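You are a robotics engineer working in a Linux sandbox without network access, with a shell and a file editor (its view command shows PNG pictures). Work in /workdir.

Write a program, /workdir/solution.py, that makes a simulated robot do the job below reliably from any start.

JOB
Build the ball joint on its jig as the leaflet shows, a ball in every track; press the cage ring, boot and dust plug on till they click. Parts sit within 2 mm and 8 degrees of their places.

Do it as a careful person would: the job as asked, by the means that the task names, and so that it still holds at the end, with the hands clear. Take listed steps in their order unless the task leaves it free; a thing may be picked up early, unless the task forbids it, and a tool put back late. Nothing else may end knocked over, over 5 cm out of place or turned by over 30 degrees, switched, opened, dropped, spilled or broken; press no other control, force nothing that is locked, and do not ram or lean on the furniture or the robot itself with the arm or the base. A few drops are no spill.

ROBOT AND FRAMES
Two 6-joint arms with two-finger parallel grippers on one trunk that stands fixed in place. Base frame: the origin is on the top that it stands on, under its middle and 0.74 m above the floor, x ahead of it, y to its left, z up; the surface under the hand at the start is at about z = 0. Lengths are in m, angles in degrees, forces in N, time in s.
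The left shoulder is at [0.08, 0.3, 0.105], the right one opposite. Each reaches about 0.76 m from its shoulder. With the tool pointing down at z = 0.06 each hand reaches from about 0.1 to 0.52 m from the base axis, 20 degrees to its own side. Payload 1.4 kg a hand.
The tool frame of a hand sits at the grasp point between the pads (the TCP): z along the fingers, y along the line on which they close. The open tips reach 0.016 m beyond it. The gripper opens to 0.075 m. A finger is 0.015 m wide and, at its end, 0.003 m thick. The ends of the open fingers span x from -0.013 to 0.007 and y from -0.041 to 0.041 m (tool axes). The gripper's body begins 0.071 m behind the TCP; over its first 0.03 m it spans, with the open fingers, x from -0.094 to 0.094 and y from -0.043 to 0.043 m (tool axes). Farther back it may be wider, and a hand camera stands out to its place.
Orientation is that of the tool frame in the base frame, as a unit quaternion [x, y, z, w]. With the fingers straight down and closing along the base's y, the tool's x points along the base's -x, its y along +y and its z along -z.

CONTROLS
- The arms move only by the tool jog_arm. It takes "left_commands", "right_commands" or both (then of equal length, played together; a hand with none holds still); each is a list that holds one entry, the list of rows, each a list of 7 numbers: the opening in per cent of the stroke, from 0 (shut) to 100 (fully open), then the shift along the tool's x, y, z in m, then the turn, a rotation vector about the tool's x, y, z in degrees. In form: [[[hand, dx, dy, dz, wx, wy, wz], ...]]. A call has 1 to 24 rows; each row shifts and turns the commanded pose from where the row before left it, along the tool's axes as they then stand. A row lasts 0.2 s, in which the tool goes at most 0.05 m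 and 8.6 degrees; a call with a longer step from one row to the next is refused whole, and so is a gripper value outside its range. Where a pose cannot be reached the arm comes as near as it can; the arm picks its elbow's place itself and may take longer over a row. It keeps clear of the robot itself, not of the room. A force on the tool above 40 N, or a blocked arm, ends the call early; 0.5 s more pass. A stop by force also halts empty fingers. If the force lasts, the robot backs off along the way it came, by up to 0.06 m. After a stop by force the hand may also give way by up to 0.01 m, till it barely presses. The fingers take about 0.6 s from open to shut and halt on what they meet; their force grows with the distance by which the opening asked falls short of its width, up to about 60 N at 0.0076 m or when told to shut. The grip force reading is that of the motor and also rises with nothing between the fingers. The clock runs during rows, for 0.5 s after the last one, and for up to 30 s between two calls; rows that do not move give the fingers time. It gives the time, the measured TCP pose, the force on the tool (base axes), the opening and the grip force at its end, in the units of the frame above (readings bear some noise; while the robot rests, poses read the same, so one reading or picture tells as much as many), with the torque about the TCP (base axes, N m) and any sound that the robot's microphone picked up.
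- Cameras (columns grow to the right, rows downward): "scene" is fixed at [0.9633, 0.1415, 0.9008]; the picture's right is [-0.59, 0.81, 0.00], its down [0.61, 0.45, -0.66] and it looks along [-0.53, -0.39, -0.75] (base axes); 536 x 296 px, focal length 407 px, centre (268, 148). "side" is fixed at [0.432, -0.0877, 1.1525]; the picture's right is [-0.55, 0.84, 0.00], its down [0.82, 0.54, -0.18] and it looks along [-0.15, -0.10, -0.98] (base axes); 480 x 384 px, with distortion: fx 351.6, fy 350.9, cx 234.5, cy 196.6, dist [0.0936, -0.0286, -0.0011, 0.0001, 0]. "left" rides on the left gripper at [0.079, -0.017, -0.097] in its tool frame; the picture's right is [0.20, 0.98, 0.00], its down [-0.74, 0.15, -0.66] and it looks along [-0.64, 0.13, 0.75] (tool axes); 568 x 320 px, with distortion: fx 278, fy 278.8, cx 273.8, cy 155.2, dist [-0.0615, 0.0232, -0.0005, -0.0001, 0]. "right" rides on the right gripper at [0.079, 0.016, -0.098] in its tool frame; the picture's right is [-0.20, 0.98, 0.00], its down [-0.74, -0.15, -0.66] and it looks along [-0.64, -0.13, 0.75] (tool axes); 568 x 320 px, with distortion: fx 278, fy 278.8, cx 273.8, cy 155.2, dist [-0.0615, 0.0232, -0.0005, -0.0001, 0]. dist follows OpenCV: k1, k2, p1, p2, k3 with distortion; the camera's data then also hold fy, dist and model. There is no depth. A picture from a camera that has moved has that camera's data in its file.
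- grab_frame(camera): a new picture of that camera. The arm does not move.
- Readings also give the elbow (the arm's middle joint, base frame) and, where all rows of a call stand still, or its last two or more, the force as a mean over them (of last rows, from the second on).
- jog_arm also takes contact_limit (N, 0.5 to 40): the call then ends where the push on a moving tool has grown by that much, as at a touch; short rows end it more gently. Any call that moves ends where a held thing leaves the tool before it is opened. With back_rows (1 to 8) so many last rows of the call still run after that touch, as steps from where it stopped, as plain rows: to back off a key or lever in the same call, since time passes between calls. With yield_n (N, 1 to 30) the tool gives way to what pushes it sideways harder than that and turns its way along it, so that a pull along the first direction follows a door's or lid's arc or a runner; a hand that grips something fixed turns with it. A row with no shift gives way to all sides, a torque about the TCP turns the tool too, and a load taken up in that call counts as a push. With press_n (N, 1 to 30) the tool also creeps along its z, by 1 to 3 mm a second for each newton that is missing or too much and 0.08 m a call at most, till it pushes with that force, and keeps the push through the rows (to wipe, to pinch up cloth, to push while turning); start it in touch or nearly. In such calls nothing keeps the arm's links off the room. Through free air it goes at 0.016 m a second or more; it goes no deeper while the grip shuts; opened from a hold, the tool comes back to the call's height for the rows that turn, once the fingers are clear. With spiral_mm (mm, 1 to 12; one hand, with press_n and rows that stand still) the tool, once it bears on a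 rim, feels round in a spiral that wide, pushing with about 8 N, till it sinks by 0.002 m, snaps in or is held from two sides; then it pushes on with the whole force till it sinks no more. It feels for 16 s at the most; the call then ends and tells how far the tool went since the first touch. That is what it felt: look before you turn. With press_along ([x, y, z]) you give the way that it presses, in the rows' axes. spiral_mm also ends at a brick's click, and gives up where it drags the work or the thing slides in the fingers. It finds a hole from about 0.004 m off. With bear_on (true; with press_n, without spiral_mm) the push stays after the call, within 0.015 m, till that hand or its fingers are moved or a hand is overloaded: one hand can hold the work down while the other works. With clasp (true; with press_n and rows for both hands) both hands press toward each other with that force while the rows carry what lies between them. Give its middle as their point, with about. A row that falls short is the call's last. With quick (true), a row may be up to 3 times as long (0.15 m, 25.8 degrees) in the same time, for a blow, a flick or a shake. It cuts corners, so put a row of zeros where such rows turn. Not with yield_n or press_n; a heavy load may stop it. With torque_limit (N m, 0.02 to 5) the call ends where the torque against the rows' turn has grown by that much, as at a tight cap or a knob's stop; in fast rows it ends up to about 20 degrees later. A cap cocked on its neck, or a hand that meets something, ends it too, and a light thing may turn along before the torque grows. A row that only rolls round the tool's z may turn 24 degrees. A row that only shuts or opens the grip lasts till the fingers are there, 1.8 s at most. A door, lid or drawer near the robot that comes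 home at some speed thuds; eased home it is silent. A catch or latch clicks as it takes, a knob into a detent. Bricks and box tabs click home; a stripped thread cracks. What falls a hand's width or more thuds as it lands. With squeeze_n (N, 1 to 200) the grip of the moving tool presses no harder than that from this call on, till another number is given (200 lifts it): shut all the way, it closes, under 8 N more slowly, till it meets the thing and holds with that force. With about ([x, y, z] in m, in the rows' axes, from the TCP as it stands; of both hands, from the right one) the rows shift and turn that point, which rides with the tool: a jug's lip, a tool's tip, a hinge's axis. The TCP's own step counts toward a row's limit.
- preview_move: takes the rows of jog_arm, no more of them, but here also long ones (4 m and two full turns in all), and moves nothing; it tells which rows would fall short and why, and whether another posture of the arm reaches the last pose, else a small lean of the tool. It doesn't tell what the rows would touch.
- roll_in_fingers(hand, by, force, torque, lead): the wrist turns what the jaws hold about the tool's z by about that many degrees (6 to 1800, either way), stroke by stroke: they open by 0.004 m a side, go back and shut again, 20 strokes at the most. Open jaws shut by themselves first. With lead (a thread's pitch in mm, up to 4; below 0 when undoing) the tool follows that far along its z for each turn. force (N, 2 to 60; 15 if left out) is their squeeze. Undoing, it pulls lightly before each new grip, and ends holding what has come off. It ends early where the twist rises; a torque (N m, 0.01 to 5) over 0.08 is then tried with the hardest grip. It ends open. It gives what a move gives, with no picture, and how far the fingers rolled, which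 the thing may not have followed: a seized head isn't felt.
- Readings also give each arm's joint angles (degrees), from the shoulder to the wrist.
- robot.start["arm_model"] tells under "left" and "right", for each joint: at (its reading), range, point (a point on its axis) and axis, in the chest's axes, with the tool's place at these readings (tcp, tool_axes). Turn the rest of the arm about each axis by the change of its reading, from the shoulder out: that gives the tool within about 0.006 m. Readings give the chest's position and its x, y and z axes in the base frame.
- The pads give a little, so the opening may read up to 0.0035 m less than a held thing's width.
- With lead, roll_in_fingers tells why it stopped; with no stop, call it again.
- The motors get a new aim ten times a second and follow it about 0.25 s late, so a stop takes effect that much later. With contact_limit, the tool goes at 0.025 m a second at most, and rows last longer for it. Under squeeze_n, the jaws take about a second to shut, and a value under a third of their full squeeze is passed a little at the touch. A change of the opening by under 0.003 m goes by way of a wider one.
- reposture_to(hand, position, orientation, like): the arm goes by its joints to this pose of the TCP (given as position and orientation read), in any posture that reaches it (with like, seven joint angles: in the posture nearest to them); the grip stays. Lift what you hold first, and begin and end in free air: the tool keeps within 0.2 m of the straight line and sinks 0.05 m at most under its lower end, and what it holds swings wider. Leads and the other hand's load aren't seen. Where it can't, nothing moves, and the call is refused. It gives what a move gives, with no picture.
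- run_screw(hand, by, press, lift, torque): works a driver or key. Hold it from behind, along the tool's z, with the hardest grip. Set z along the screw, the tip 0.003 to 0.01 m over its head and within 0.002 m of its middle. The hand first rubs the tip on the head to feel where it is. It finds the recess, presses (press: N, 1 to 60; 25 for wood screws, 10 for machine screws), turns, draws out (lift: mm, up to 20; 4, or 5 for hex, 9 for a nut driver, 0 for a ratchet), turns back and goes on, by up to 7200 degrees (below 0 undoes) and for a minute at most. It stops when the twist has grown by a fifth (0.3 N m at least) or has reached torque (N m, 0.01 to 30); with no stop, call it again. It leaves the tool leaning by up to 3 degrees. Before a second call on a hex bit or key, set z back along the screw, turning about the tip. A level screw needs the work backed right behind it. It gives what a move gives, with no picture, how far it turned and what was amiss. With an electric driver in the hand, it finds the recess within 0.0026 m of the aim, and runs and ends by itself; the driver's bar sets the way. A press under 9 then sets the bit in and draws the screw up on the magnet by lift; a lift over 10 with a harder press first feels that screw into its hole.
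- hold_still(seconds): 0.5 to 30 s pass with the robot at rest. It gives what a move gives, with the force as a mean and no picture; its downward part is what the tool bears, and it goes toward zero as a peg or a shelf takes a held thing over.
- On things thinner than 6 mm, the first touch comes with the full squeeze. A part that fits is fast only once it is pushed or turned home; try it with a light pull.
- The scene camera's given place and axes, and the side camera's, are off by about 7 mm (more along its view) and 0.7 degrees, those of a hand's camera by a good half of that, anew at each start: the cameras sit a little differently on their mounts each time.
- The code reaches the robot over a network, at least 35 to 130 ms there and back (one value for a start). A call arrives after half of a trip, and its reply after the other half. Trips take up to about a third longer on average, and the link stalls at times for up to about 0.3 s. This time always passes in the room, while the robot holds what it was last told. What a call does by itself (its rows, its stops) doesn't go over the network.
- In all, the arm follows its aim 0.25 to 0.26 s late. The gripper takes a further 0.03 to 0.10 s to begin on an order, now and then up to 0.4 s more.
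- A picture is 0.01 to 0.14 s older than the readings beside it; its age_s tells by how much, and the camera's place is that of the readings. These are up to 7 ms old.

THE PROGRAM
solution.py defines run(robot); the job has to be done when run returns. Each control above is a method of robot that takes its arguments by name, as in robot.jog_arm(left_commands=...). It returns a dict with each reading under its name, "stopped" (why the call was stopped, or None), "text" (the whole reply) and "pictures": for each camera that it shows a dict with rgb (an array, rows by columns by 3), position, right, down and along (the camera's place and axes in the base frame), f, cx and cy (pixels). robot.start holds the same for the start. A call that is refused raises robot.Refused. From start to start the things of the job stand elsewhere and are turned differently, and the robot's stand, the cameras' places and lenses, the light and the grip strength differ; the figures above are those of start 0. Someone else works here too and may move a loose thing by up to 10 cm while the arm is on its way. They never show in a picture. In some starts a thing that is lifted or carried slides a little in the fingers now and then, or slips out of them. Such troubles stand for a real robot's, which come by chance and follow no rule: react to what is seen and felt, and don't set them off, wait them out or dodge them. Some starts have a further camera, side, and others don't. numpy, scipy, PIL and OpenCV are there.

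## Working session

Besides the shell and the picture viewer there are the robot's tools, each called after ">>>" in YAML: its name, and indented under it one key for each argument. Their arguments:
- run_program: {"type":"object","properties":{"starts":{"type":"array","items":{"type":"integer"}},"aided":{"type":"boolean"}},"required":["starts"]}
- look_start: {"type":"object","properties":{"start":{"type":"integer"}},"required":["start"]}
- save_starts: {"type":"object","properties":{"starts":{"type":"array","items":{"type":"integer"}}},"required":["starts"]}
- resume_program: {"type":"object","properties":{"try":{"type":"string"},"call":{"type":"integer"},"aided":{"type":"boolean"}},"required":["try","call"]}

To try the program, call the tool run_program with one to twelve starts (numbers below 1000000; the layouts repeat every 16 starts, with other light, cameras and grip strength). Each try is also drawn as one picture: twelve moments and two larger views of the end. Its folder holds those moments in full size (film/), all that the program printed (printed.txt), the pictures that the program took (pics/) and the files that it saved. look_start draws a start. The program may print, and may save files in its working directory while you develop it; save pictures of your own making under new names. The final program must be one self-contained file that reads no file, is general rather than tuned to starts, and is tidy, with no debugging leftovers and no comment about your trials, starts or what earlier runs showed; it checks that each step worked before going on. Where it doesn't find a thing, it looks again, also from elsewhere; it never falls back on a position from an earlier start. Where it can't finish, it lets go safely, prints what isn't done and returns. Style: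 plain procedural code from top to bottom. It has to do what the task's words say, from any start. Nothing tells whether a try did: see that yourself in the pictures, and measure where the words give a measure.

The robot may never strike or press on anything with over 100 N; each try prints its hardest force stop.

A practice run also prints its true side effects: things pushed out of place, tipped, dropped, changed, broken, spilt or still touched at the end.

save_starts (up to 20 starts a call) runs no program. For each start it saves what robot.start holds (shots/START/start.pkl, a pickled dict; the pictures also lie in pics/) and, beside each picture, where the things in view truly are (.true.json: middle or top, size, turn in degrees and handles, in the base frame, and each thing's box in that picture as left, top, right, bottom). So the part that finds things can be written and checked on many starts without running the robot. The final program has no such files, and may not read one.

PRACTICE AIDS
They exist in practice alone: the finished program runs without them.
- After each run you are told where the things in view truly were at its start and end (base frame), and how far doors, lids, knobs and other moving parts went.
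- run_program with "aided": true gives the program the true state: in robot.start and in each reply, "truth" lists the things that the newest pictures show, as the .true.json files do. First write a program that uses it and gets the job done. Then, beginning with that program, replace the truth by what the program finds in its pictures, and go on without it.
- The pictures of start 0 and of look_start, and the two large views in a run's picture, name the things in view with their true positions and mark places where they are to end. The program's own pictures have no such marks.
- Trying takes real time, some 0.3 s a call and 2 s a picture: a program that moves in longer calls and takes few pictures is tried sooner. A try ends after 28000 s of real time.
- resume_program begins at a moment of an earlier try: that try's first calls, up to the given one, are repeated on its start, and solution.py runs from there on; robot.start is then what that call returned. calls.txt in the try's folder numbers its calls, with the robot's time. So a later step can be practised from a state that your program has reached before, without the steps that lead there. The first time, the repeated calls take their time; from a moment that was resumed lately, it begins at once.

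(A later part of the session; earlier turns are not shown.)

```bash
cd /workdir && cat src/p6_motion.py src/p7_plan.py
```

```text
# ---------------------------------------------------------------- moving an arm
#
# A joint follows its command like a spring with friction. So each command leads the wanted angle by
# the friction in the direction of travel, by what the wanted push bends the joint, and by a bias that
# is learnt from where the joint came to rest.

FRICTION = np.array([0.3, 0.62, 0.47, 0.6, 0.52, 0.42]) * DEG
STIFFNESS = np.array([80.0, 80.0, 80.0, 10.0, 10.0, 10.0])
FAST, GENTLE, SLOW = 0.04, 0.02, 0.008


def read_joints(hand, reply):
    pose = tool_pose(hand, np.delete(reply[hand + "_joint angles"], 2) * DEG)
    pose[:3, 3] = reply[hand + "_position"]
    return joints_for(hand, pose)


def start_arms(job):
    for hand in SIDE:
        joints = read_joints(hand, job["robot"].start)
        job[hand] = {"joints": joints, "command": joints, "bias": np.zeros(6), "slack": np.zeros(6), "lead": np.zeros(6),
                     "grip": 100.0, "held": None}
    take_readings(job, job["robot"].start)


def take_readings(job, reply):
    for hand in SIDE:
        arm, joints = job[hand], read_joints(hand, reply)
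        travel = joints - arm["joints"]
        let_drift(job, hand, abs(travel))
        arm.update(joints=joints, slack=np.clip(arm["slack"] + travel / (0.15 * DEG), -1, 1), opening=reply[hand + "_opening"],
                   squeeze=reply[hand + "_finger_force"], force=np.array(reply[hand + "_ft_force"]))


def jacobian(hand, joints):
    """Motion of the tool (shift and turn in base axes) with each joint."""
    poses = tool_pose(hand, joints + np.vstack([np.zeros(6), np.eye(6) * 1e-6]))
    turns = Rotation.from_matrix(poses[1:, :3, :3] @ poses[0, :3, :3].T).as_rotvec()
    return np.c_[poses[1:, :3, 3] - poses[0, :3, 3], turns].T * 1e6


def filled(corners, step=3 * DEG):
    """Postures at short steps along joint angles from corner to corner."""
    return np.vstack([np.linspace(a, b, int(abs(b - a).max() / step) + 2)[:-1] for a, b in zip(corners, corners[1:])] + [corners[-1]])


def send_commands(job, hand, stretches, pace, rest=0, **options):
    """Lead the arm's command through stretches of joint angles; tells whether all rows ran."""
    arm, stops = job[hand], [job[hand]["command"]]
    for stretch in stretches:
        dense = filled(np.vstack([stops[-1], stretch]), 1.5 * DEG)
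        poses = tool_pose(hand, dense)
        turned = Rotation.from_matrix(poses[1:, :3, :3] @ poses[:-1, :3, :3].transpose(0, 2, 1)).magnitude()
        turned = np.maximum(turned, abs(np.diff(dense, axis=0)).max(1)) / min(8 * DEG, 5 * pace)
        effort = np.r_[0, np.cumsum(np.maximum(np.linalg.norm(np.diff(poses[:, :3, 3], axis=0), axis=1) / pace, turned))]
        marks = np.linspace(0, effort[-1], int(effort[-1]) + 2)[1:]
        stops += list(np.array([np.interp(marks, effort, angles) for angles in dense.T]).T)
    stops += [stops[-1]] * rest
    poses = tool_pose(hand, np.array(stops))
    steps = [pose_to_step(inverse(a) @ b) for a, b in zip(poses, poses[1:])]
    rows = [[float(v) for v in np.r_[arm["grip"], step[:3], step[3:] / DEG]] for step in steps]
    for first in range(0, len(rows), 24):
        reply = job["robot"].jog_arm(**{hand + "_commands": [rows[first:first + 24]]}, **options)
        take_readings(job, reply)
        arm["command"], arm["reply"] = stops[min(first + 24, len(rows))], reply
        if reply["stopped"] or "out of reach" in reply["text"]:
            arm.update(command=arm["joints"] + arm["bias"], lead=np.zeros(6))
            return False
    return True


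def follow(job, hand, path, pace, push=None, touching=False, **options):
    """Go along a path of true joint angles, pushing at its end with a wrench if one is given."""
    arm = job[hand]
    lead, furthest, commands = arm["lead"].copy(), true_joints(job, hand), []
    for joints in path:
        moves = abs(joints - furthest) > 0.06 * DEG
        lead, furthest = np.where(moves, np.sign(joints - furthest), lead), np.where(moves, joints, furthest)
        errors = joint_errors(job, hand, slack=np.where(abs(lead) == 1, lead, arm["slack"]))
        commands.append(joints - errors + arm["bias"] + FRICTION * lead)
        if len(commands) == 1:
            take_up = arm["command"] + 0.8 * FRICTION * (lead - arm["lead"])
    if push is not None:
        commands[-1] = commands[-1] + jacobian(hand, path[-1]).T @ push / STIFFNESS
    before = arm["joints"]
    done = send_commands(job, hand, [take_up, commands] if len(path) > 1 else [commands], pace, **options)
    if done:
        moved = abs(arm["joints"] - before) > 0.08 * DEG
        arm["lead"], arm["slack"] = lead, np.where(moved & (len(path) > 1) & (abs(lead) == 1), lead, arm["slack"])
        if not touching and push is None:
            miss = path[-1] - true_joints(job, hand)
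            arm["bias"] = arm["bias"] + np.where(moved, 0.35, np.where(miss * lead > 0, 0.7, 0)) * miss
    return done


def straight_path(hand, start, end):
    """Joint angles along the straight way between two tool poses."""
    step = pose_to_step(inverse(start) @ end)
    count = int(max(np.linalg.norm(step[:3]) / (6 * MM), np.linalg.norm(step[3:]) / (4 * DEG))) + 1
    return joints_for(hand, np.array([start @ step_to_pose(step * k / count) for k in range(1, count + 1)]))


def set_grip(job, hand, opening, **options):
    job[hand]["grip"] = float(np.clip(opening / STROKE * 100, 0, 100))
    send_commands(job, hand, [], SLOW, rest=1, **options)


def settle(job, hand, pose, tolerance=0.6 * MM, tries=5):
    """Correct what is left between the tool and a pose near by, in free air."""
    for _ in range(tries):
        joints, tool = true_joints(job, hand), true_tool(job, hand)
        miss = pose[:3, 3] - tool[:3, 3]
        turned = np.linalg.norm(pose_to_step(inverse(tool) @ pose)[3:]) > 0.6 * DEG
        if not turned and np.linalg.norm(miss * [1, 1, 0.5]) < tolerance:
            return
        if turned:
            joints = joints_for(hand, pose)
        else:
            joints[:3] += np.linalg.solve(jacobian(hand, joints)[:3, :3], miss)
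        if joint_room(joints) < 0 or not follow(job, hand, [joints], SLOW):
            raise Trouble("the arm could not take up its pose")


# ---------------------------------------------------------------- keeping clear of things
#
# The chart is a grid over the bench, square to the jig, that marks where bare bench has been seen.
# Whatever else lies in front of the jig or beside it counts as low clutter. Whatever lies behind it
# counts as a leaflet, whose face leans back from the last bare place, and then comes the wall.

CELL, CHART_SIZE = 0.004, 401
LEAFLET_LINE, WALL_LINE, LEAFLET_SLOPE = 0.17, 0.47, 1.75
CLUTTER, BOOT_HIGH = 0.04, 0.075
LEVELS = np.array([CLUTTER, BOOT_HIGH, 0.11, 0.15, 0.19, 0.23, 0.275, 2.0])
MARGIN = 0.012


def start_chart(job):
    steps = (np.arange(CHART_SIZE) - CHART_SIZE // 2) * CELL
    local = np.dstack([*np.meshgrid(steps, steps, indexing="ij"), np.zeros((CHART_SIZE, CHART_SIZE))])
    job["chart"] = {"frame": jig_pose(job), "local": local, "points": apply(jig_pose(job), local),
                    "bare": np.zeros((CHART_SIZE, CHART_SIZE), bool)}
    chart_obstacles(job)


def chart_obstacles(job):
    """For each level, the distance of each cell from what may stand that high; below 0 inside."""
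    chart = job["chart"]
    depth, clear = chart["local"][..., 0], chart["bare"].copy()
    for thing in standing(job):
        clear |= np.linalg.norm(chart["points"][..., :2] - thing["pose"][:2, 3], axis=2) < SHAPES[thing["kind"]]["radius"] + 8 * MM
    covered = ndimage.binary_opening(~clear, np.ones((3, 3)), border_value=1)
    by_arms = np.min([np.linalg.norm(chart["points"][..., :2] - shoulder(hand)[:2], axis=2) for hand in SIDE], 0) < 0.11
    wide = ndimage.binary_opening(covered & (depth > LEAFLET_LINE) & ~by_arms, np.ones((12, 5)))
    front = np.where(wide, depth, np.inf).min(0)
    leaflet = np.where((depth >= front) & ~by_arms, np.clip((depth - front) * LEAFLET_SLOPE, CLUTTER + MM, 0.27), 0)
    boot_known = any(thing["kind"] == "boot" for thing in job["things"])
    low = np.where(boot_known & (np.linalg.norm(chart["local"], axis=2) < 0.5), CLUTTER, BOOT_HIGH)
    tall = np.where(depth > WALL_LINE, 2.0, leaflet)
    layers = [covered] + [tall > below for below in LEVELS[:-1]] + [covered & (low > CLUTTER)]
    chart["distances"] = np.dstack([cv2.distanceTransform(np.uint8(~layer), cv2.DIST_L2, 5).clip(0, 999)
                                    - cv2.distanceTransform(np.uint8(layer), cv2.DIST_L2, 5) for layer in layers]) * CELL


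def chart_cells(job, points):
    cells = np.round(apply(inverse(job["chart"]["frame"]), points)[..., :2] / CELL).astype(int) + CHART_SIZE // 2
    return tuple(np.moveaxis(np.clip(cells, 0, CHART_SIZE - 1), -1, 0))


def standing(job):
    return [thing for thing in job["things"] if thing["place"] != "hand"]


def upright_distance(aside, above):
    """Distance from an upright body, given how far a point is beside it and above it."""
    return np.hypot(np.maximum(aside, 0), np.maximum(above, 0)) + np.minimum(np.maximum(aside, above), 0)


def load_spheres(thing):
    """Spheres in the tool frame that enclose a held thing."""
    if thing is None:
        return None
    spheres, bottom = [], 0.0
    for _, _, radius, top in SHAPES[thing["kind"]]["hull"]:
        size = min(radius, (top - bottom) / 2)
        count = int(np.ceil(np.pi * (radius - size) / size)) + 1
        angles = np.arange(count) * 2 * np.pi / count
        spheres += [((radius - size) * np.cos(a), (radius - size) * np.sin(a), (top + bottom) / 2, size * 1.15) for a in angles]
        bottom = top
    return np.c_[apply(thing["in_tool"], np.array(spheres)[:, :3]), np.array(spheres)[:, 3]]


def gaps(job, hand, joints, opening, held=None, skip=()):
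    """Clearance of each posture (rows) from each kind of obstacle (columns); the first is low clutter."""
    middles, radii, link = arm_spheres(hand, joints, opening, load_spheres(held))
    heights, outer = middles[..., 2], link > 0

    def from_spheres(others, sizes, which):
        between = np.linalg.norm(middles[:, which, None] - others[..., None, :, :], axis=3)
        return (between - radii[which, None] - sizes).min((1, 2))

    def from_cylinders(cylinders):
        x, y, radius, top = np.array(cylinders).T
        aside = np.hypot(middles[:, outer, :1] - x, middles[:, outer, 1:2] - y) - radius
        return (upright_distance(aside, heights[:, outer, None] - top) - radii[outer, None]).min((1, 2))

    if "chart" in job:
        aside = job["chart"]["distances"][chart_cells(job, middles)]
        apart = upright_distance(aside, heights[..., None] - np.r_[LEVELS, BOOT_HIGH]) - radii[:, None]
        columns = [apart[:, outer][..., [0, -1]].min((1, 2)), apart[:, :, 1:-2].min((1, 2)), apart[..., -2].min(1)]
    else:
        columns = [(heights - radii - BOOT_HIGH)[:, outer].min(1)]
    other = "left" if hand == "right" else "right"
    other_middles, other_radii, _ = arm_spheres(other, true_joints(job, other), job[other]["opening"])
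    pole = beads((0, 0, 60, 32), (-200, 0, 560, 45), 16)
    columns += [(heights - radii).min(1) + MARGIN,
                from_spheres(other_middles[0], other_radii + 0.01, link >= 0),
                from_spheres(pole[:, :3], pole[:, 3], link >= 0),
                from_spheres(middles[:, link == 0], radii[link == 0] - MARGIN, link == 3),
                from_cylinders([(0, 0, 0.052, 0.05)] + [(*shoulder(side)[:2], 0.045, 0.15) for side in SIDE])]
    for thing in standing(job):
        if not any(thing is skipped for skipped in skip):
            hull = SHAPES[thing["kind"]]["hull"]
            columns.append(from_cylinders(np.c_[apply(thing["pose"], hull[:, :3] * [1, 1, 0])[:, :2], hull[:, 2], hull[:, 3] + thing["pose"][2, 3]]))
    return np.array(columns).T


def is_clear(job, hand, corners):
    """Whether a route keeps its margin, or at least gains room from its two ends on."""
    path = filled(corners)
    if joint_room(path).min() < min(DEG, joint_room(path[[0, -1]]).min() - 1e-6):
        return False
    room = gaps(job, hand, path, job[hand]["opening"], job[hand]["held"])
    gone = np.r_[0, np.cumsum(np.linalg.norm(np.diff(tool_pose(hand, path)[:, :3, 3], axis=0), axis=1))][:, None]
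    gain = np.where(room[0] < -0.02, 0.0, 0.06)
    return bool((room >= np.minimum(MARGIN, np.minimum(room[0] + gain * gone, room[-1] + 0.06 * (gone[-1] - gone)) - 2 * MM)).all())


def raised(hand, joints, height):
    """Posture with the tool at least that high, drawn toward the shoulder as far as that takes."""
    pose = tool_pose(hand, joints)
    inward = np.r_[(shoulder(hand) - pose[:3, 3])[:2], 0]
    for part in np.arange(0, 0.5, 0.05):
        lifted = joints_for(hand, shift(*(inward * part + [0, 0, max(height - pose[2, 3], 0)])) @ pose)
        if joint_room(lifted) > 2 * DEG:
            return lifted
    return joints


def route(job, hand, goal, effort=150):
    """Corners of a clear way from the arm's posture to the goal; None if none is found."""
    start = true_joints(job, hand)
    if is_clear(job, hand, [start, goal]):
        return [start, goal]
    for height in (0.06, 0.075, 0.09, 0.11, 0.13, 0.15, 0.17):
        corners = [start, raised(hand, start, height), raised(hand, goal, height), goal]
        if is_clear(job, hand, corners):
            return corners
    ends = [raised(hand, joints, tool_pose(hand, joints)[2, 3] + 0.04) for joints in (start, goal)]
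    bank = job[hand]["bank"]
    detour = (abs(bank - start) + abs(bank - goal)) @ [2, 1.5, 1.5, 1, 1, 0.4]
    for k, via in enumerate(bank[np.argsort(detour * job["dice"].uniform(1, 1.5, len(bank)))[:effort]]):
        corners = [start, *ends[:1][:k % 2], via, *ends[1:][:k // 2 % 2], goal]
        if is_clear(job, hand, corners):
            return corners
    return None


def travel(job, hand, goal, pace=FAST, effort=150):
    """Move to a posture by a clear way; False if there is none."""
    corners = route(job, hand, goal, effort)
    if corners is None:
        return False
    for start, end in zip(corners, corners[1:]):
        if abs(end - start).max() > 1e-6 and not follow(job, hand, filled([start, end])[1:], pace):
            raise Trouble("the %s arm was stopped on its way" % hand)
    return True


def posture_bank(job, hand, count=9000):
    """Many postures with the hand well above the bench, to look from and to pass through."""
    radius, bearing, height, heading, pitch = job["dice"].uniform(
        [0.12, -np.pi, 0.085, -110 * DEG, -25 * DEG], [0.52, np.pi, 0.21, 110 * DEG, 25 * DEG], (count, 5)).T
    poses = pointing(bearing + heading, pitch)
    poses[:, :3, 3] = np.c_[shoulder(hand)[:2] + radius[:, None] * np.c_[np.cos(bearing), np.sin(bearing)], height]
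    joints = joints_for(hand, poses)
    return joints[joint_room(joints) > 7 * DEG]
```

```bash
cd /workdir && cat src/p8_jig.py src/p9_survey.py; cat dev.py solution.py build.sh t_data.py
```

```text
# ---------------------------------------------------------------- finding the jig

NEARLY_SHUT = 0.003
JIG_FLOOR = spread(0.15, 0.12)


def bird_view(view, image, corner, size, z, cell):
    """An image of the view as seen from above at the height z; rows run along x, columns along y."""
    x, y = np.meshgrid(corner[0] + np.arange(size[0]) * cell, corner[1] + np.arange(size[1]) * cell, indexing="ij")
    return sample(image, project(view, np.dstack([x, y, np.full(x.shape, z)])))


def peaks(scores, count, apart):
    """Cells of the highest local maxima."""
    cells = np.argwhere((scores == ndimage.maximum_filter(scores, apart)) & (scores > 0))
    return cells[np.argsort(-scores[tuple(cells.T)])[:count]]


def blue_plates(views):
    """Poses, up to a quarter turn, at which the views show something like the jig's blue plate; best first."""
    corner, cell, seen = np.array([-0.3, -0.7]), 0.004, 0
    for view in views:
        red, green, blue = cv2.split(view["rgb"].astype(np.float32))
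        seen = seen + bird_view(view, np.float32((blue > 1.35 * red) & (blue > 1.1 * green) & (blue > 45)), corner, (300, 350), 0.01, cell)
    x, y = np.meshgrid(*[np.arange(-28, 29) * cell] * 2, indexing="ij")
    angles, scores = np.arange(0, 90, 5) * DEG, []
    for a in angles:
        edge = np.maximum(abs(x * np.cos(a) + y * np.sin(a)), abs(y * np.cos(a) - x * np.sin(a)))
        plate, middle, round_it = (edge < 0.059) & (np.hypot(x, y) > 0.043), np.hypot(x, y) < 0.03, (edge > 0.064) & (edge < 0.085)
        scores.append(cv2.filter2D(seen, -1, np.float32(plate / plate.sum() - 0.7 * middle / middle.sum() - round_it / round_it.sum())))
    best, which = np.max(scores, 0), np.argmax(scores, 0)
    poses = [shift(*(corner + found * cell)) @ turn("z", angles[which[tuple(found)]])
             for found in peaks(best, 4, 61) if best[tuple(found)] > 0.12]
    return [pose for pose in poses if min(np.linalg.norm(pose[:3, 3] - shoulder(hand)) for hand in SIDE) < 0.6]


def label_contrast(view, pose):
    """How much less blue the plate is where its label belongs than on the opposite side."""
    strip = np.array([(x, y, 10) for x in (-52, -50, -48) for y in range(-26, 27, 4)]) * MM
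    shares = []
    for points in (apply(pose, strip), apply(pose, strip * [-1, 1, 1])):
        points = points[in_sight(view, points, [{"kind": "jig", "pose": pose}])]
        red, _, blue = sample(view["rgb"], project(view, points)).astype(float).T
        shares.append(np.mean(blue > 1.35 * red + 8) if len(points) > 8 else 0.5)
    return shares[1] - shares[0]


def refresh(job):
    """Bring the poses of the jig, of what is mounted on it and of what is held up to date."""
    for thing in job["things"]:
        if thing["place"] == "jig":
            thing["pose"] = jig_pose(job) @ thing["on_jig"]
        elif thing["place"] == "hand":
            thing["pose"] = true_tool(job, thing["hand"]) @ thing["in_tool"]


def sightings(job, hand, postures, points):
    """Which points each posture's camera has in its picture beside the shut fingers, their distances and steepness."""
    cameras = tool_pose(hand, postures) @ mount(job, hand)
    offsets = points - cameras[:, None, :3, 3]
    lens = job[hand]["lens"]
    pixels = project(lens, offsets @ cameras[:, :3, :3])
    distances = np.linalg.norm(offsets, axis=2)
    seen = in_picture(lens, pixels, 16) & (sample(lens["blind"], pixels, cv2.INTER_NEAREST) == 0)
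    return seen, distances, -offsets[..., 2] / distances


def go_to_best(job, hand, postures, merits, tries=25):
    """Move to the best of the postures that is free and can be reached."""
    order = np.argsort(-merits)[:400]
    order = order[merits[order] > 0]
    if len(order):
        free = gaps(job, hand, postures[order], job[hand]["opening"], job[hand]["held"]).min(1) > MARGIN
        for index in order[free][:tries]:
            if travel(job, hand, postures[index], effort=20):
                return True
    return False


def jig_merits(job, hand, postures, pose):
    """How well each posture shows a jig at this pose."""
    marks = np.array([(x, y, 10) for x in (-62, 0, 62) for y in (-62, 0, 62)] + [(0, 0, 50)]) * MM
    seen, distances, steepness = sightings(job, hand, postures, apply(pose, marks))
    return seen.mean(1) ** 4 * np.minimum(steepness[:, 4], 0.8) / np.maximum(distances[:, 4], 0.2)


def check_jig(job, hand, view=None, variants=None):
    """Correct the readings by the jig, with what is mounted on it, in a picture."""
    view = look(job, hand) if view is None else view
    refresh(job)
    jig, relative = job["things"][0], seen_by(job, hand, lambda state: jig_pose(job, state))
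    mounted = [thing for thing in job["things"][1:] if thing["place"] == "jig"]
    others = [thing for thing in job["things"] if thing["place"] != "jig"]
    fit = locate(view, jig, uncertainty(job, relative) + JIG_FLOOR, others, mounted, variants)
    note(job, "jig", view, fit)
    if fit is None or fit["score"] < 0.5 or fit["points"] < 60:
        return False
    learn(job, view, fit, relative, JIG_FLOOR)
    refresh(job)
    return True


def recognise_jig(job, hand):
    """Look for the jig in a new picture of this hand and take its place into the filter."""
    view, best = look(job, hand), (0.0, None)
    for rough in blue_plates([view]):
        for quarter in turn("z", np.arange(2) * np.pi / 2):
            fit = locate(view, {"kind": "jig", "pose": rough @ quarter}, spread((5, 5, 10), (3, 3, 4)), variants=list(turn("z", np.arange(-6, 7, 3) * DEG)))
            if fit is not None and fit["score"] > 0.58 and fit["points"] > 200:
                contrast = label_contrast(view, fit["pose"])
                note(job, "recognise %.2f" % contrast, view, fit)
                if abs(contrast) > 0.3 and fit["score"] + abs(contrast) > best[0]:
                    best = fit["score"] + abs(contrast), fit["pose"] @ turn("z", np.pi * (contrast < 0))
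    if best[1] is None:
        return False
    job["state"][JIG_PLACE] = best[1][0, 3], best[1][1, 3], yaw_of(best[1])
    job["things"] = [{"kind": "jig", "place": "jig", "on_jig": np.eye(4)}]
    return check_jig(job, hand, view, list(turn("z", np.arange(-4, 5, 2) * DEG)))


def wake(job, hand):
    """Get an arm ready for use: find its camera's mount and shut the fingers, so that they hide little."""
    arm = job[hand]
    if "bank" in arm:
        return
    set_grip(job, hand, STROKE)
    if not any(learn_mount(job, hand) for _ in range(2)):
        print("the %s camera did not find its fingers; going on with its nominal place" % hand)
    set_grip(job, hand, NEARLY_SHUT)
    view = look(job, hand)
    arm["lens"] = dict(view, camera=np.eye(4), blind=cv2.dilate(np.uint8(view["fingers"]), np.ones((15, 15))))
    arm["bank"], arm["looked_from"] = posture_bank(job, hand), []


def tucked_postures(job, hand):
    """Postures drawn in toward the shoulder along the arm's present bearing, which are safe before anything is known."""
    now = true_tool(job, hand)[:3, 3]
    bearing, poses = np.arctan2(*(now - shoulder(hand))[1::-1]), []
    for radius in (0.14, 0.17, 0.2, 0.24):
        for heading in np.arange(-110, 111, 10) * DEG:
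            for pitch in np.arange(-30, 21, 10) * DEG:
                place = shoulder(hand)[:2] + radius * np.array([np.cos(bearing), np.sin(bearing)])
                poses.append(shift(*place, 0.16) @ pointing(bearing + heading, pitch))
    postures = joints_for(hand, np.array(poses))
    return postures[(joint_room(postures) > 5 * DEG) & (postures[:, 1] > -35 * DEG)]


def find_jig(job):
    """Find the jig roughly with the fixed cameras, then closely with a hand; else look all round with both."""
    robot = job["robot"]
    fixed = [name for name in robot.start["pictures"] if name not in SIDE]
    pictures = [robot.start["pictures"][name] for name in fixed]
    for attempt in range(3):
        places = blue_plates([make_view(picture) for picture in pictures])
        if attempt:
            places += [shift(x, y) for x, y in ((0.3, 0.0), (0.28, 0.25), (0.28, -0.25), (0.45, 0.12), (0.45, -0.12))]
        for place in places:
            hands = sorted(SIDE, key=lambda hand: np.linalg.norm(place[:3, 3] - shoulder(hand)))
            for hand in hands[:1 + min(attempt, 1)]:
                wake(job, hand)
                postures = tucked_postures(job, hand)
                merits = jig_merits(job, hand, postures, place) * job["dice"].uniform(1, 1 + attempt, len(postures))
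                if go_to_best(job, hand, postures, merits + 1e-6) and recognise_jig(job, hand):
                    return hand
        pictures = [robot.grab_frame(camera=name)["pictures"][name] for name in fixed]
    raise Trouble("the jig was not found")


def calibrate(job, hand, count=5):
    """Look at the jig from postures that differ much, till the arm's errors are known."""
    wake(job, hand)
    arm, good = job[hand], 0
    for _ in range(2 * count):
        novelty = np.ones(len(arm["bank"]))
        for earlier in arm["looked_from"]:
            novelty = np.minimum(novelty, np.linalg.norm((arm["bank"] - earlier) * [1, 1, 1, 1, 1, 0.6], axis=1) / 1.5)
        if not go_to_best(job, hand, arm["bank"], novelty * np.sqrt(jig_merits(job, hand, arm["bank"], jig_pose(job)))):
            break
        arm["looked_from"].append(true_joints(job, hand))
        view = look(job, hand)
        if check_jig(job, hand, view, list(turn("z", np.arange(-6, 7, 3) * DEG)) if good < 2 else None):
            good += 1
            job["views"].append(view)
        if good == count:
            break
    if good < 2:
        raise Trouble("the %s camera could not make out the jig" % hand)
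    arm["calibrated"] = True


def note(job, what, view, fit):
    if "note" in job:
        job["note"](what, view, fit)


# ---------------------------------------------------------------- telling things from the bench

def hues(view):
    """Per pixel: how green, how blue against red, and how bright it is, on a log scale."""
    red, green, blue = cv2.split(np.log(cv2.GaussianBlur(view["rgb"].astype(np.float32), (0, 0), 1.3) + 4))
    return np.dstack([green - (red + blue) / 2, blue - red, green])


def mark_bare(job, view):
    """Mark the pixels that show bare bench, by the hue that prevails in front of the jig."""
    view["hues"] = hues(view)
    pixels = project(view, job["front spots"])
    pixels = pixels[in_picture(view, pixels)]
    samples = job[view["hand"]].setdefault("bench samples", [])
    samples += list(sample(view["hues"], pixels[sample(np.uint8(view["fingers"]), pixels) == 0]))
    table = np.array(samples[-1500:]).reshape(-1, 3)
    bench = np.median(table, 0)
    for reach in (3, 1.5, 1):
        bench = np.median(table[np.linalg.norm((table - bench)[:, :2] / [0.015, 0.03], axis=1) < reach + 1], 0)
    view["hues"] -= np.float32(bench)
    calm = cv2.GaussianBlur(view["energy"], (0, 0), 1.0) < 30
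    view["bare"] = (np.linalg.norm(view["hues"][..., :2] / [0.018, 0.04], axis=2) < 1) & (view["hues"][..., 2] > -0.8) & calm & ~view["fingers"]


def chart_view(job, view):
    """Enter the bare bench of a view in the chart; behind the jig only where it is seen from the front."""
    chart, eye = job["chart"], view["camera"][:3, 3]
    offsets = chart["local"] - apply(inverse(chart["frame"]), eye)
    bare = cv2.erode(np.uint8(view["bare"]), np.ones((3, 3)), borderValue=0)
    frontal = (chart["local"][..., 0] < LEAFLET_LINE) | (offsets[..., 0] > 0.8 * abs(offsets[..., 1]))
    chart["bare"] |= (sample(bare, project(view, chart["points"]), cv2.INTER_NEAREST) > 0) & frontal & (np.linalg.norm(offsets, axis=2) < 0.6)


# ---------------------------------------------------------------- searching the bench

def start_search(job):
    """Spots on the bench, each with the chance that a part lies there unseen."""
    x, y = (grid.ravel() for grid in np.meshgrid(np.arange(-0.4, 0.33, 0.03), np.arange(-0.6, 0.61, 0.03)))
    spots = apply(jig_pose(job), np.c_[x, y, 0 * x])
    within = np.min([np.linalg.norm(spots - shoulder(hand), axis=1) for hand in SIDE], 0) < 0.72
    job["spots"] = spots[within]
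    job["front spots"] = spots[(abs(x + 0.04) < 0.2) & (abs(y) < 0.45) & (np.hypot(x, y) > 0.09)]
    job["doubt"] = (np.exp(-(np.hypot(x, y) / 0.36) ** 2) * np.where((x > LEAFLET_LINE) | (x < -0.3), 0.4, 1))[within]


def insight(job, hand, postures):
    """The chance that each posture's picture reveals a ball on each spot."""
    seen, distances, steepness = sightings(job, hand, postures, job["spots"])
    return seen * np.interp(distances, [0.3, 0.45, 0.65], [0.85, 0.55, 0.0]) * np.interp(steepness, [0.25, 0.55], [0.3, 1])


def search_merits(job, hand):
    bank = job[hand]["bank"]
    return insight(job, hand, bank) @ job["doubt"] / (1 + 0.08 * abs(bank - true_joints(job, hand)).max(1))


"""Development helpers: logging proxy and truth access."""
import pickle, time, sys, zlib, numpy as np
np.set_printoptions(suppress=True, precision=2, linewidth=220)
class Proxy:
    def __init__(s, robot):
        s.robot, s.start, s.Refused, s.log, s.truth = robot, robot.start, robot.Refused, [], robot.start.get('truth')
    def __getattr__(s, name):
        f = getattr(s.robot, name)
        def call(**kw):
            r = f(**kw)
            s.log.append((name, kw, {k: v for k, v in r.items() if k != 'arm_model'}))
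            if r.get('truth') is not None: s.truth = r['truth']
            return r
        return call
    def save(s, name='log.pkl', extra=None):
        pickle.dump(dict(start=s.start, log=s.log, extra=extra), open(name, 'wb'))
def overlay(view, what, fit, M):
    import cv2
    im = view['rgb'].copy(); k = 2
    im = cv2.resize((255 * (im / 255.) ** .8).astype('uint8'), None, fx=k, fy=k, interpolation=cv2.INTER_CUBIC)
    if fit is not None and 'edges' in fit:
        for q in (M.project(view, M.apply(fit['pose'], fit['edges'][:, :3])) + .5) * k - .5:
            cv2.circle(im, (int(q[0] * 8), int(q[1] * 8)), 6, (255, 0, 0), -1, cv2.LINE_AA, 3)
    return im[::-1, ::-1].copy()
def slim(view):
    return {k: v for k, v in view.items() if k not in ('tones', 'energy', 'grain')}
def fat(v, M):
    w = M.make_view(dict(rgb=v['rgb'], f=v['lens'][0, 0], fy=v['lens'][1, 1], cx=v['lens'][0, 2], cy=v['lens'][1, 2], dist=v['distortion']), v['camera'])
    w.update(v); return w
import sys; sys.path.insert(0,'/workdir')
from main import *
import main as M, dev
def run(robot):
    R=dev.Proxy(robot); job={'robot':R,'things':[],'views':[],'dice':np.random.default_rng(1)}
    notes=[]; sys.stdout=open('out.txt','w',buffering=1)
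    def note(what,view,fit):
        print(len(R.log),what,view['hand'],None if fit is None else ('%.2f %d'%(fit['score'],fit['points']),fit['pose'][:3,3]/MM,round(yaw_of(fit['pose'])/DEG,1),round(tilt_of(fit['pose'])/DEG,1)))
        notes.append((what,dev.slim(view),fit))
    job['note']=note
    try:
        start_filter(job); start_arms(job)
        hand=find_jig(job); start_chart(job); start_search(job)
        hands=[hand]+[h for h in SIDE if h!=hand and apply(inverse(jig_pose(job)),shoulder(h))[0]<-0.1]
        for h in hands:
            calibrate(job,h,5 if h==hand else 3)
            print(h,'offs',job['state'][errors_of(h,0)]/DEG,'sd',np.sqrt(np.diag(job['covariance']))[errors_of(h,0)]/DEG,job['state'][JIG_PLACE])
            for k in range(7 if h==hand else 3):
                m=search_merits(job,h)
                if not go_to_best(job,h,job[h]['bank'],m): print('no view'); break
                v=look(job,h); v['survey']=True; job['views'].append(v)
                job['doubt']*=1-insight(job,h,true_joints(job,h)[None])[0]
                print(h,'survey',k,v['tool'][:3,3],'doubt',job['doubt'].sum())
    finally:
        R.save(extra=dict(notes=notes,views=[dev.slim(v) for v in job['views']],jig=jig_pose(job),state=job['state']))
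#!/bin/bash
cd /workdir; cat src/p[0-9]*.py | sed -e :a -e '/^\n*$/{$d;N;ba' -e '}' > main.py; python3 -c "import ast;ast.parse(open('/workdir/main.py').read())"
import pickle,sys,glob
from main import *
import main as M, dev
from t_layout import things
NAME={'steel ball':'ball','rubber boot':'boot'}
def load(d):
    L=pickle.load(open(d+'/log.pkl','rb')); s=int(d.split('start')[1])%16
    T={(t['name'],tuple(t['centre'])):t for t in things(s)}
    for _,_,r in L['log']:
        for t in r.get('truth') or []: T[(t['name'],tuple(t['centre']))]=t
    T=[dict(t,kind=NAME.get(t['name'],t['name'])) for t in T.values()]
    return L,T
def offline(d):
    L,T=load(d); X=L['extra']
    job={'left':{},'right':{},'state':X['state'],'things':[{'kind':'jig','place':'jig','on_jig':np.eye(4),'pose':X['jig']}]}
    start_chart(job); start_search(job); V=[dev.fat(v,M) for v in X['views']]
    for v in V: mark_bare(job,v)
    return job,V,T
```

```bash
cd /workdir && cat t_bundle0.py t_bundle1.py t_parts.py t_ball1.py t_layout.py
```

```text
from t_data import *
OUT=[]
for d in sorted(glob.glob('runs/009_*')):
    L,_=load(d); job,V,T=offline(d); obs=[]
    # joints and slack per picture
    J={}; q={h:read_joints(h,L['start']) for h in SIDE}; sl={h:np.zeros(6) for h in SIDE}
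    for name,kw,r in L['log']:
        if name=='grab_frame':
            h=kw['camera']; J[r['pictures'][h]['rgb'][...,:3].tobytes()[:30000]]=(q[h],sl[h],r['pictures'][h])
        else:
            for h in SIDE:
                n=read_joints(h,r); sl[h]=np.clip(sl[h]+(n-q[h])/(.15*DEG),-1,1); q[h]=n
    for vi,v in enumerate(V):
        qq,ss,pic=J[v['rgb'].tobytes()[:30000]]
        for t in T+[{'kind':'jig'}]:
            if t['kind'] in SHAPES and t['kind']!='ball':
                jig=t['kind']=='jig'
                P=job['things'][0]['pose'] if jig else shift(*t['centre'][:2])@turn('z',(t['yaw']+30)*DEG)
                if np.linalg.norm(P[:3,3]-v['camera'][:3,3])>0.6: continue
                fit=locate(v,{'kind':t['kind'],'pose':P},spread((12,12,4),(1,1,3)),[] if jig else job['things'])
                if fit and fit['score']>{'jig':.7,'inner race':.45}.get(t['kind'],.62) and fit['points']>{'jig':300,'dust plug':85}.get(t['kind'],170):
                    obs.append(dict(vi=vi,hand=v['hand'],q=qq,slack=ss,kind=t['kind'],P=P,meas=inverse(v['camera'])@fit['pose'],info=fit['information'],pull=fit['pull'],cam=v['camera']))
    OUT.append(dict(d=d,obs=obs,state=job['state'])); print(d,len(obs))
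pickle.dump(OUT,open('tmp/obs.pkl','wb'))
from t_data import *
from scipy.optimize import least_squares
OUT=pickle.load(open('tmp/obs.pkl','rb'))
KINDS=[k for k in SHAPES if k!='ball']
def prep(o):
    fl=spread(0.2,0.15) if o['kind']=='jig' else spread((0.4,0.4,0.2),(0.3,0.3,1))
    so=np.linalg.inv(np.eye(6)+o['info']@fl); I=so@o['info']; I=(I+I.T)/2; w,U=np.linalg.eigh(I); w=np.maximum(w,1e-3)
    o['W']=np.sqrt(w)[:,None]*U.T; o['off']=(U.T@(so@o['pull']))/np.sqrt(w+10)
for R in OUT:
    for o in R['obs']: prep(o)
    vs=sorted({o['vi'] for o in R['obs']}); vs=[v for v in vs if sum(o['vi']==v for o in R['obs'])>=3]
    obs=[o for o in R['obs'] if o['vi'] in vs]; J0=[o['P'] for o in R['obs'] if o['kind']=='jig'][0]
    def f(x):
        r=[]
        for o in obs:
            k=vs.index(o['vi']); cam=o['cam']@step_to_pose(x[10+6*k:16+6*k]*.01)
            P=o['P']@shift(x[0]*.01,x[1]*.01)@turn('z',x[2]*.01) if o['kind']=='jig' else o['P']
            rel=inverse(cam)@P; rel[:3,3]*=1+x[3+KINDS.index(o['kind'])]*.01
            r.append(o['W']@pose_to_step(inverse(o['meas'])@rel)-o['off'])
        return np.r_[np.concatenate(r),x[3:10]*.05]
    s=least_squares(f,np.zeros(10+6*len(vs)),loss='soft_l1',max_nfev=15)
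    Jp=J0@shift(s.x[0]*.01,s.x[1]*.01)@turn('z',s.x[2]*.01)
    print(R['d'],len(vs),'rms %.2f'%s.fun.std(),'model too big by %',dict(zip([k[:5] for k in KINDS],np.round(s.x[3:10],1).tolist())),Jp[:2,3]/MM,round(yaw_of(Jp)/DEG,2))
from t_data import *
import time
RIMS = {"outer race": [(40, 25.6), (40, 0)], "ball cage": [(28.1, 0), (24, 2.7)], "inner race": [(15.4, 33), (8.9, 33), (22.7, 19.6)],
        "cage ring": [(27.9, 11), (24.1, 11), (27.9, 0)], "boot": [(43, 0), (43, 7), (15.5, 69), (11, 69)], "dust plug": [(15, 11), (7.5, 28.6)]}
def rim_matches(view, kinds):
    cell, eye = 0.002, view["camera"][:3, 3]
    corner = eye[:2] + view["camera"][:2, 2] * 0.3 - 0.45
    sure = view["energy"] / (view["energy"] + 16) * ~view["fingers"]
    layers, found = {}, []
    for kind in kinds:
        total = 0
        for radius, z in RIMS[kind]:
            if z not in layers:
                flat = bird_view(view, np.dstack([view["tones"], sure]), corner, (450, 450), z * MM, cell)
                gx, gy = cv2.Sobel(flat[..., :3], -1, 0, 1), cv2.Sobel(flat[..., :3], -1, 1, 0)
                weight = flat[..., 3] / ((gx * gx + gy * gy).sum(2) + 1)
                layers[z] = (gx * gx - gy * gy).sum(2) * weight, 2 * (gx * gy).sum(2) * weight
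            x, y = np.meshgrid(*[np.arange(-25, 26) * cell / MM] * 2, indexing="ij")
            band = np.exp(-((np.hypot(x, y) - radius) / 1.8) ** 2)
            a = 2 * np.arctan2(y, x)
            total = total + sum(cv2.filter2D(layer, -1, np.float32(band * wave / band.sum())) for layer, wave in zip(layers[z], (np.cos(a), np.sin(a)))) / len(RIMS[kind])
        found += [(kind, corner + c * cell, total[tuple(c)]) for c in peaks(total, 4, 11)]
    return found
if __name__=='__main__':
    R=[]
    for d in sorted(glob.glob('runs/009_*')):
        job,V,T=offline(d); t0=time.time()
        for vi,v in enumerate(V):
            e=v['camera'][:3,3]; got=set()
            for kind,xy,s in rim_matches(v,RIMS):
                D=np.linalg.norm(np.r_[xy,0]-e)
                if D>0.6 or s<0.1 or np.linalg.norm(xy-job['things'][0]['pose'][:2,3])<0.05: continue
                th={'kind':kind,'pose':shift(*xy)}
                fit=locate(v,th,spread((3,3,3),(1,1,6)),job['things'],variants=headings(kind,10*DEG))
                if fit is None: continue
                tr=[t for t in T if t['kind']==kind][0]; err=np.linalg.norm(fit['pose'][:2,3]-tr['centre'][:2])
                h=sample(v['hues'],project(v,apply(fit['pose'],fit['edges'][:,:3])))
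                full=len(seen_edges(dict(v,rgb=np.zeros((9999,9999,0)),lens=v['lens']+[[0,0,5000],[0,0,5000],[0,0,0]]) if 0 else v,dict(th,pose=fit['pose'])))
                yawerr=wrap(yaw_of(fit['pose'])-(tr['yaw']+30)*DEG,SIXTH)/DEG
                R.append((d[-2:],vi,kind,err,s,fit['score'],fit['points'],D,*np.median(h,0),np.percentile(h[:,1],15),yawerr,*xy))
        print(d,time.time()-t0,len(V),flush=True)
    pickle.dump(R,open('tmp/parts.pkl','wb'))
from t_data import *
import time
def ball_feats(view):
    height, width = view["rgb"].shape[:2]
    pixels = np.dstack(np.meshgrid(np.arange(width), np.arange(height))).astype(np.float32)
    along = rays(view, pixels).reshape(height, width, 3); eye = view["camera"][:3, 3]
    distance = (0.01 - eye[2]) / np.minimum(along[..., 2], -1e-3)
    across = np.cross(along, [0, 0, 1]); across /= np.linalg.norm(across, axis=2, keepdims=True)
    right, up = (np.float32(project(view, eye + along * distance[..., None] + 7.5 * MM * axis) - pixels) for axis in (across, np.cross(across, along)))
    grey = view["tones"].mean(2)
    angles = np.arange(16) * np.pi / 8
    outward = [right * np.float32(np.cos(a)) + up * np.float32(np.sin(a)) for a in angles]
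    def ring(image, size): return np.array([sample(image, pixels + size * o) for o in outward])
    g = ring(view["grain"], 1.0)
    round_ = 0
    for k in range(16):
        t = outward[(k + 4) % 16]; n2 = (t ** 2).sum(2) + 1e-9
        round_ = round_ + (g[k][..., 0] * (t[..., 1] ** 2 - t[..., 0] ** 2) - 2 * g[k][..., 1] * t[..., 0] * t[..., 1]) / n2 / 16
    rim, out, core = ring(grey, 0.78), ring(grey, 1.4), ring(grey, 0.3)
    busy = view["energy"] / (view["energy"] + 30)
    l=np.log(cv2.GaussianBlur(view['rgb'].astype('float32'),(0,0),1.5)+4); sat=l.max(2)-l.min(2)
    F = [round_, ring(busy, 0.55).mean(0), ring(busy,1.6).mean(0), np.tanh((core.max(0) - rim.mean(0))/40), np.tanh((core.mean(0) - rim.mean(0))/30), np.tanh(np.median(out - rim, 0)/20), ring(sat,0.5).mean(0), np.tanh((rim.mean(0)-out.mean(0))**2/50**2), np.tanh(rim.std(0)/30), ring(busy,1.0).mean(0)]
    valid = (distance < 0.55) & (cv2.dilate(np.uint8(view["fingers"]), np.ones((9, 9))) == 0) & in_picture(view, pixels, 10)
    return np.dstack(F), valid, distance
if __name__=='__main__':
    X=[];Y=[];I=[]
    for d in sorted(glob.glob('runs/009_*')):
        L,T=load(d); B=np.array([t['centre'] for t in T if t['kind']=='ball'])
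        for vi,v in enumerate(L['extra']['views']):
            v=dev.fat(v,M); t=time.time(); F,valid,D=ball_feats(v); t=time.time()-t
            s=(F[...,0]+0.7*F[...,1]-0.7*F[...,2]+0.5*F[...,3]+0.3*F[...,5]-F[...,6])*valid
            c=peaks(s,40,7); px=c[:,::-1]; R=rays(v,px); e=v['camera'][:3,3]
            off=np.linalg.norm(np.cross(R[:,None],B-e),axis=2); y=np.zeros(len(c))
            for b in range(len(B)):
                near=np.nonzero(off[:,b]<0.018)[0]
                if len(near): y[near[y[near]==0]]=-1; y[near[0]]=1
            for k in range(len(c)):
                a=R[k]; r=np.cross(a,[0,0,1]); r/=np.linalg.norm(r); dn=np.cross(a,r); g=np.linspace(-.02,.02,48)
                im=sample(v['rgb'],project(v,e+a*D[tuple(c[k])]+g[None,:,None]*r+g[:,None,None]*dn),cv2.INTER_CUBIC)
                if y[k]>=0: X.append(np.r_[F[tuple(c[k])],D[tuple(c[k])],s[tuple(c[k])]]); Y.append(y[k]); I.append(im)
        print(d,t)
    pickle.dump((np.array(X),np.array(Y),I),open('tmp/ball.pkl','wb'))
import json,glob,numpy as np,cv2
JIG={0:(.33,-.015,90),8:(.33,-.015,90),15:(.33,-.015,90),1:(.285,-.165,45),4:(.22,-.107,45),14:(.225,-.166,45),3:(.165,.225,135),2:(.28,.272,0),5:(.28,.272,0),7:(.28,.272,0),6:(.28,.17,0),9:(.28,.17,0),11:(.28,.17,0),13:(.28,.17,0),10:(.28,.075,0),12:(.28,.075,0)}
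def things(s):
    T={}
    for f in glob.glob(f'shots/{s}/pics/*.true.json'):
        for t in json.load(open(f))['things']: T[(t['name'],tuple(t['centre']))]=t
    return list(T.values())
if __name__=='__main__':
    ims=[];names={}
    for s in range(16):
        im=np.full((300,330,3),255,'uint8'); P=lambda x,y:(int(165-y*220),int(225-x*220))
        for y in (.3,-.3):
            cv2.circle(im,P(.06,y),10,(0,0,0),-1); cv2.circle(im,P(.06,y),101,(200,200,200),1); cv2.line(im,P(.06,y),P(.4,y),(120,120,120),3)
        cv2.circle(im,P(0,0),11,(0,0,0),1)
        x,y,a=JIG[s]; a=np.radians(a); cv2.circle(im,P(x,y),14,(0,0,255),2); u=np.array([np.cos(a),np.sin(a)]); v=np.array([-u[1],u[0]])
        for d in (.17,.5): cv2.line(im,P(*(np.array([x,y])+d*u-v)),P(*(np.array([x,y])+d*u+v)),(150,150,255),1)
        for t in things(s):
            c=np.array(t['centre'][:2]); b=np.radians(t['yaw']); R=np.array([[np.cos(b),-np.sin(b)],[np.sin(b),np.cos(b)]])
            part=t['name'] in('outer race','ball cage','inner race','steel ball','cage ring','rubber boot','dust plug')
            if part: cv2.circle(im,P(*c),max(2,int(t['size'][0]*110)),(255,0,0) if t['name']!='rubber boot' else (200,130,0),-1)
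            else:
                names.setdefault(t['name'],set()).add(tuple(t['foot_top_z']))
                q=np.array([P(*(c+R@(np.array(k)*t['size'][:2])/2)) for k in ((1,1),(1,-1),(-1,-1),(-1,1))])
                cv2.polylines(im,[q],True,(0,160,0) if t['foot_top_z'][1]<.06 else (160,0,160),1 if t['foot_top_z'][1]<.06 else 2)
        cv2.putText(im,str(s),(5,295),0,.6,(0,0,0),2); cv2.rectangle(im,(0,0),(329,299),(0,0,0),1); ims.append(im)
    cv2.imwrite('tmp/m1.png',np.vstack([np.hstack(ims[i:i+4]) for i in range(0,16,4)])[...,::-1]); print(names)
```

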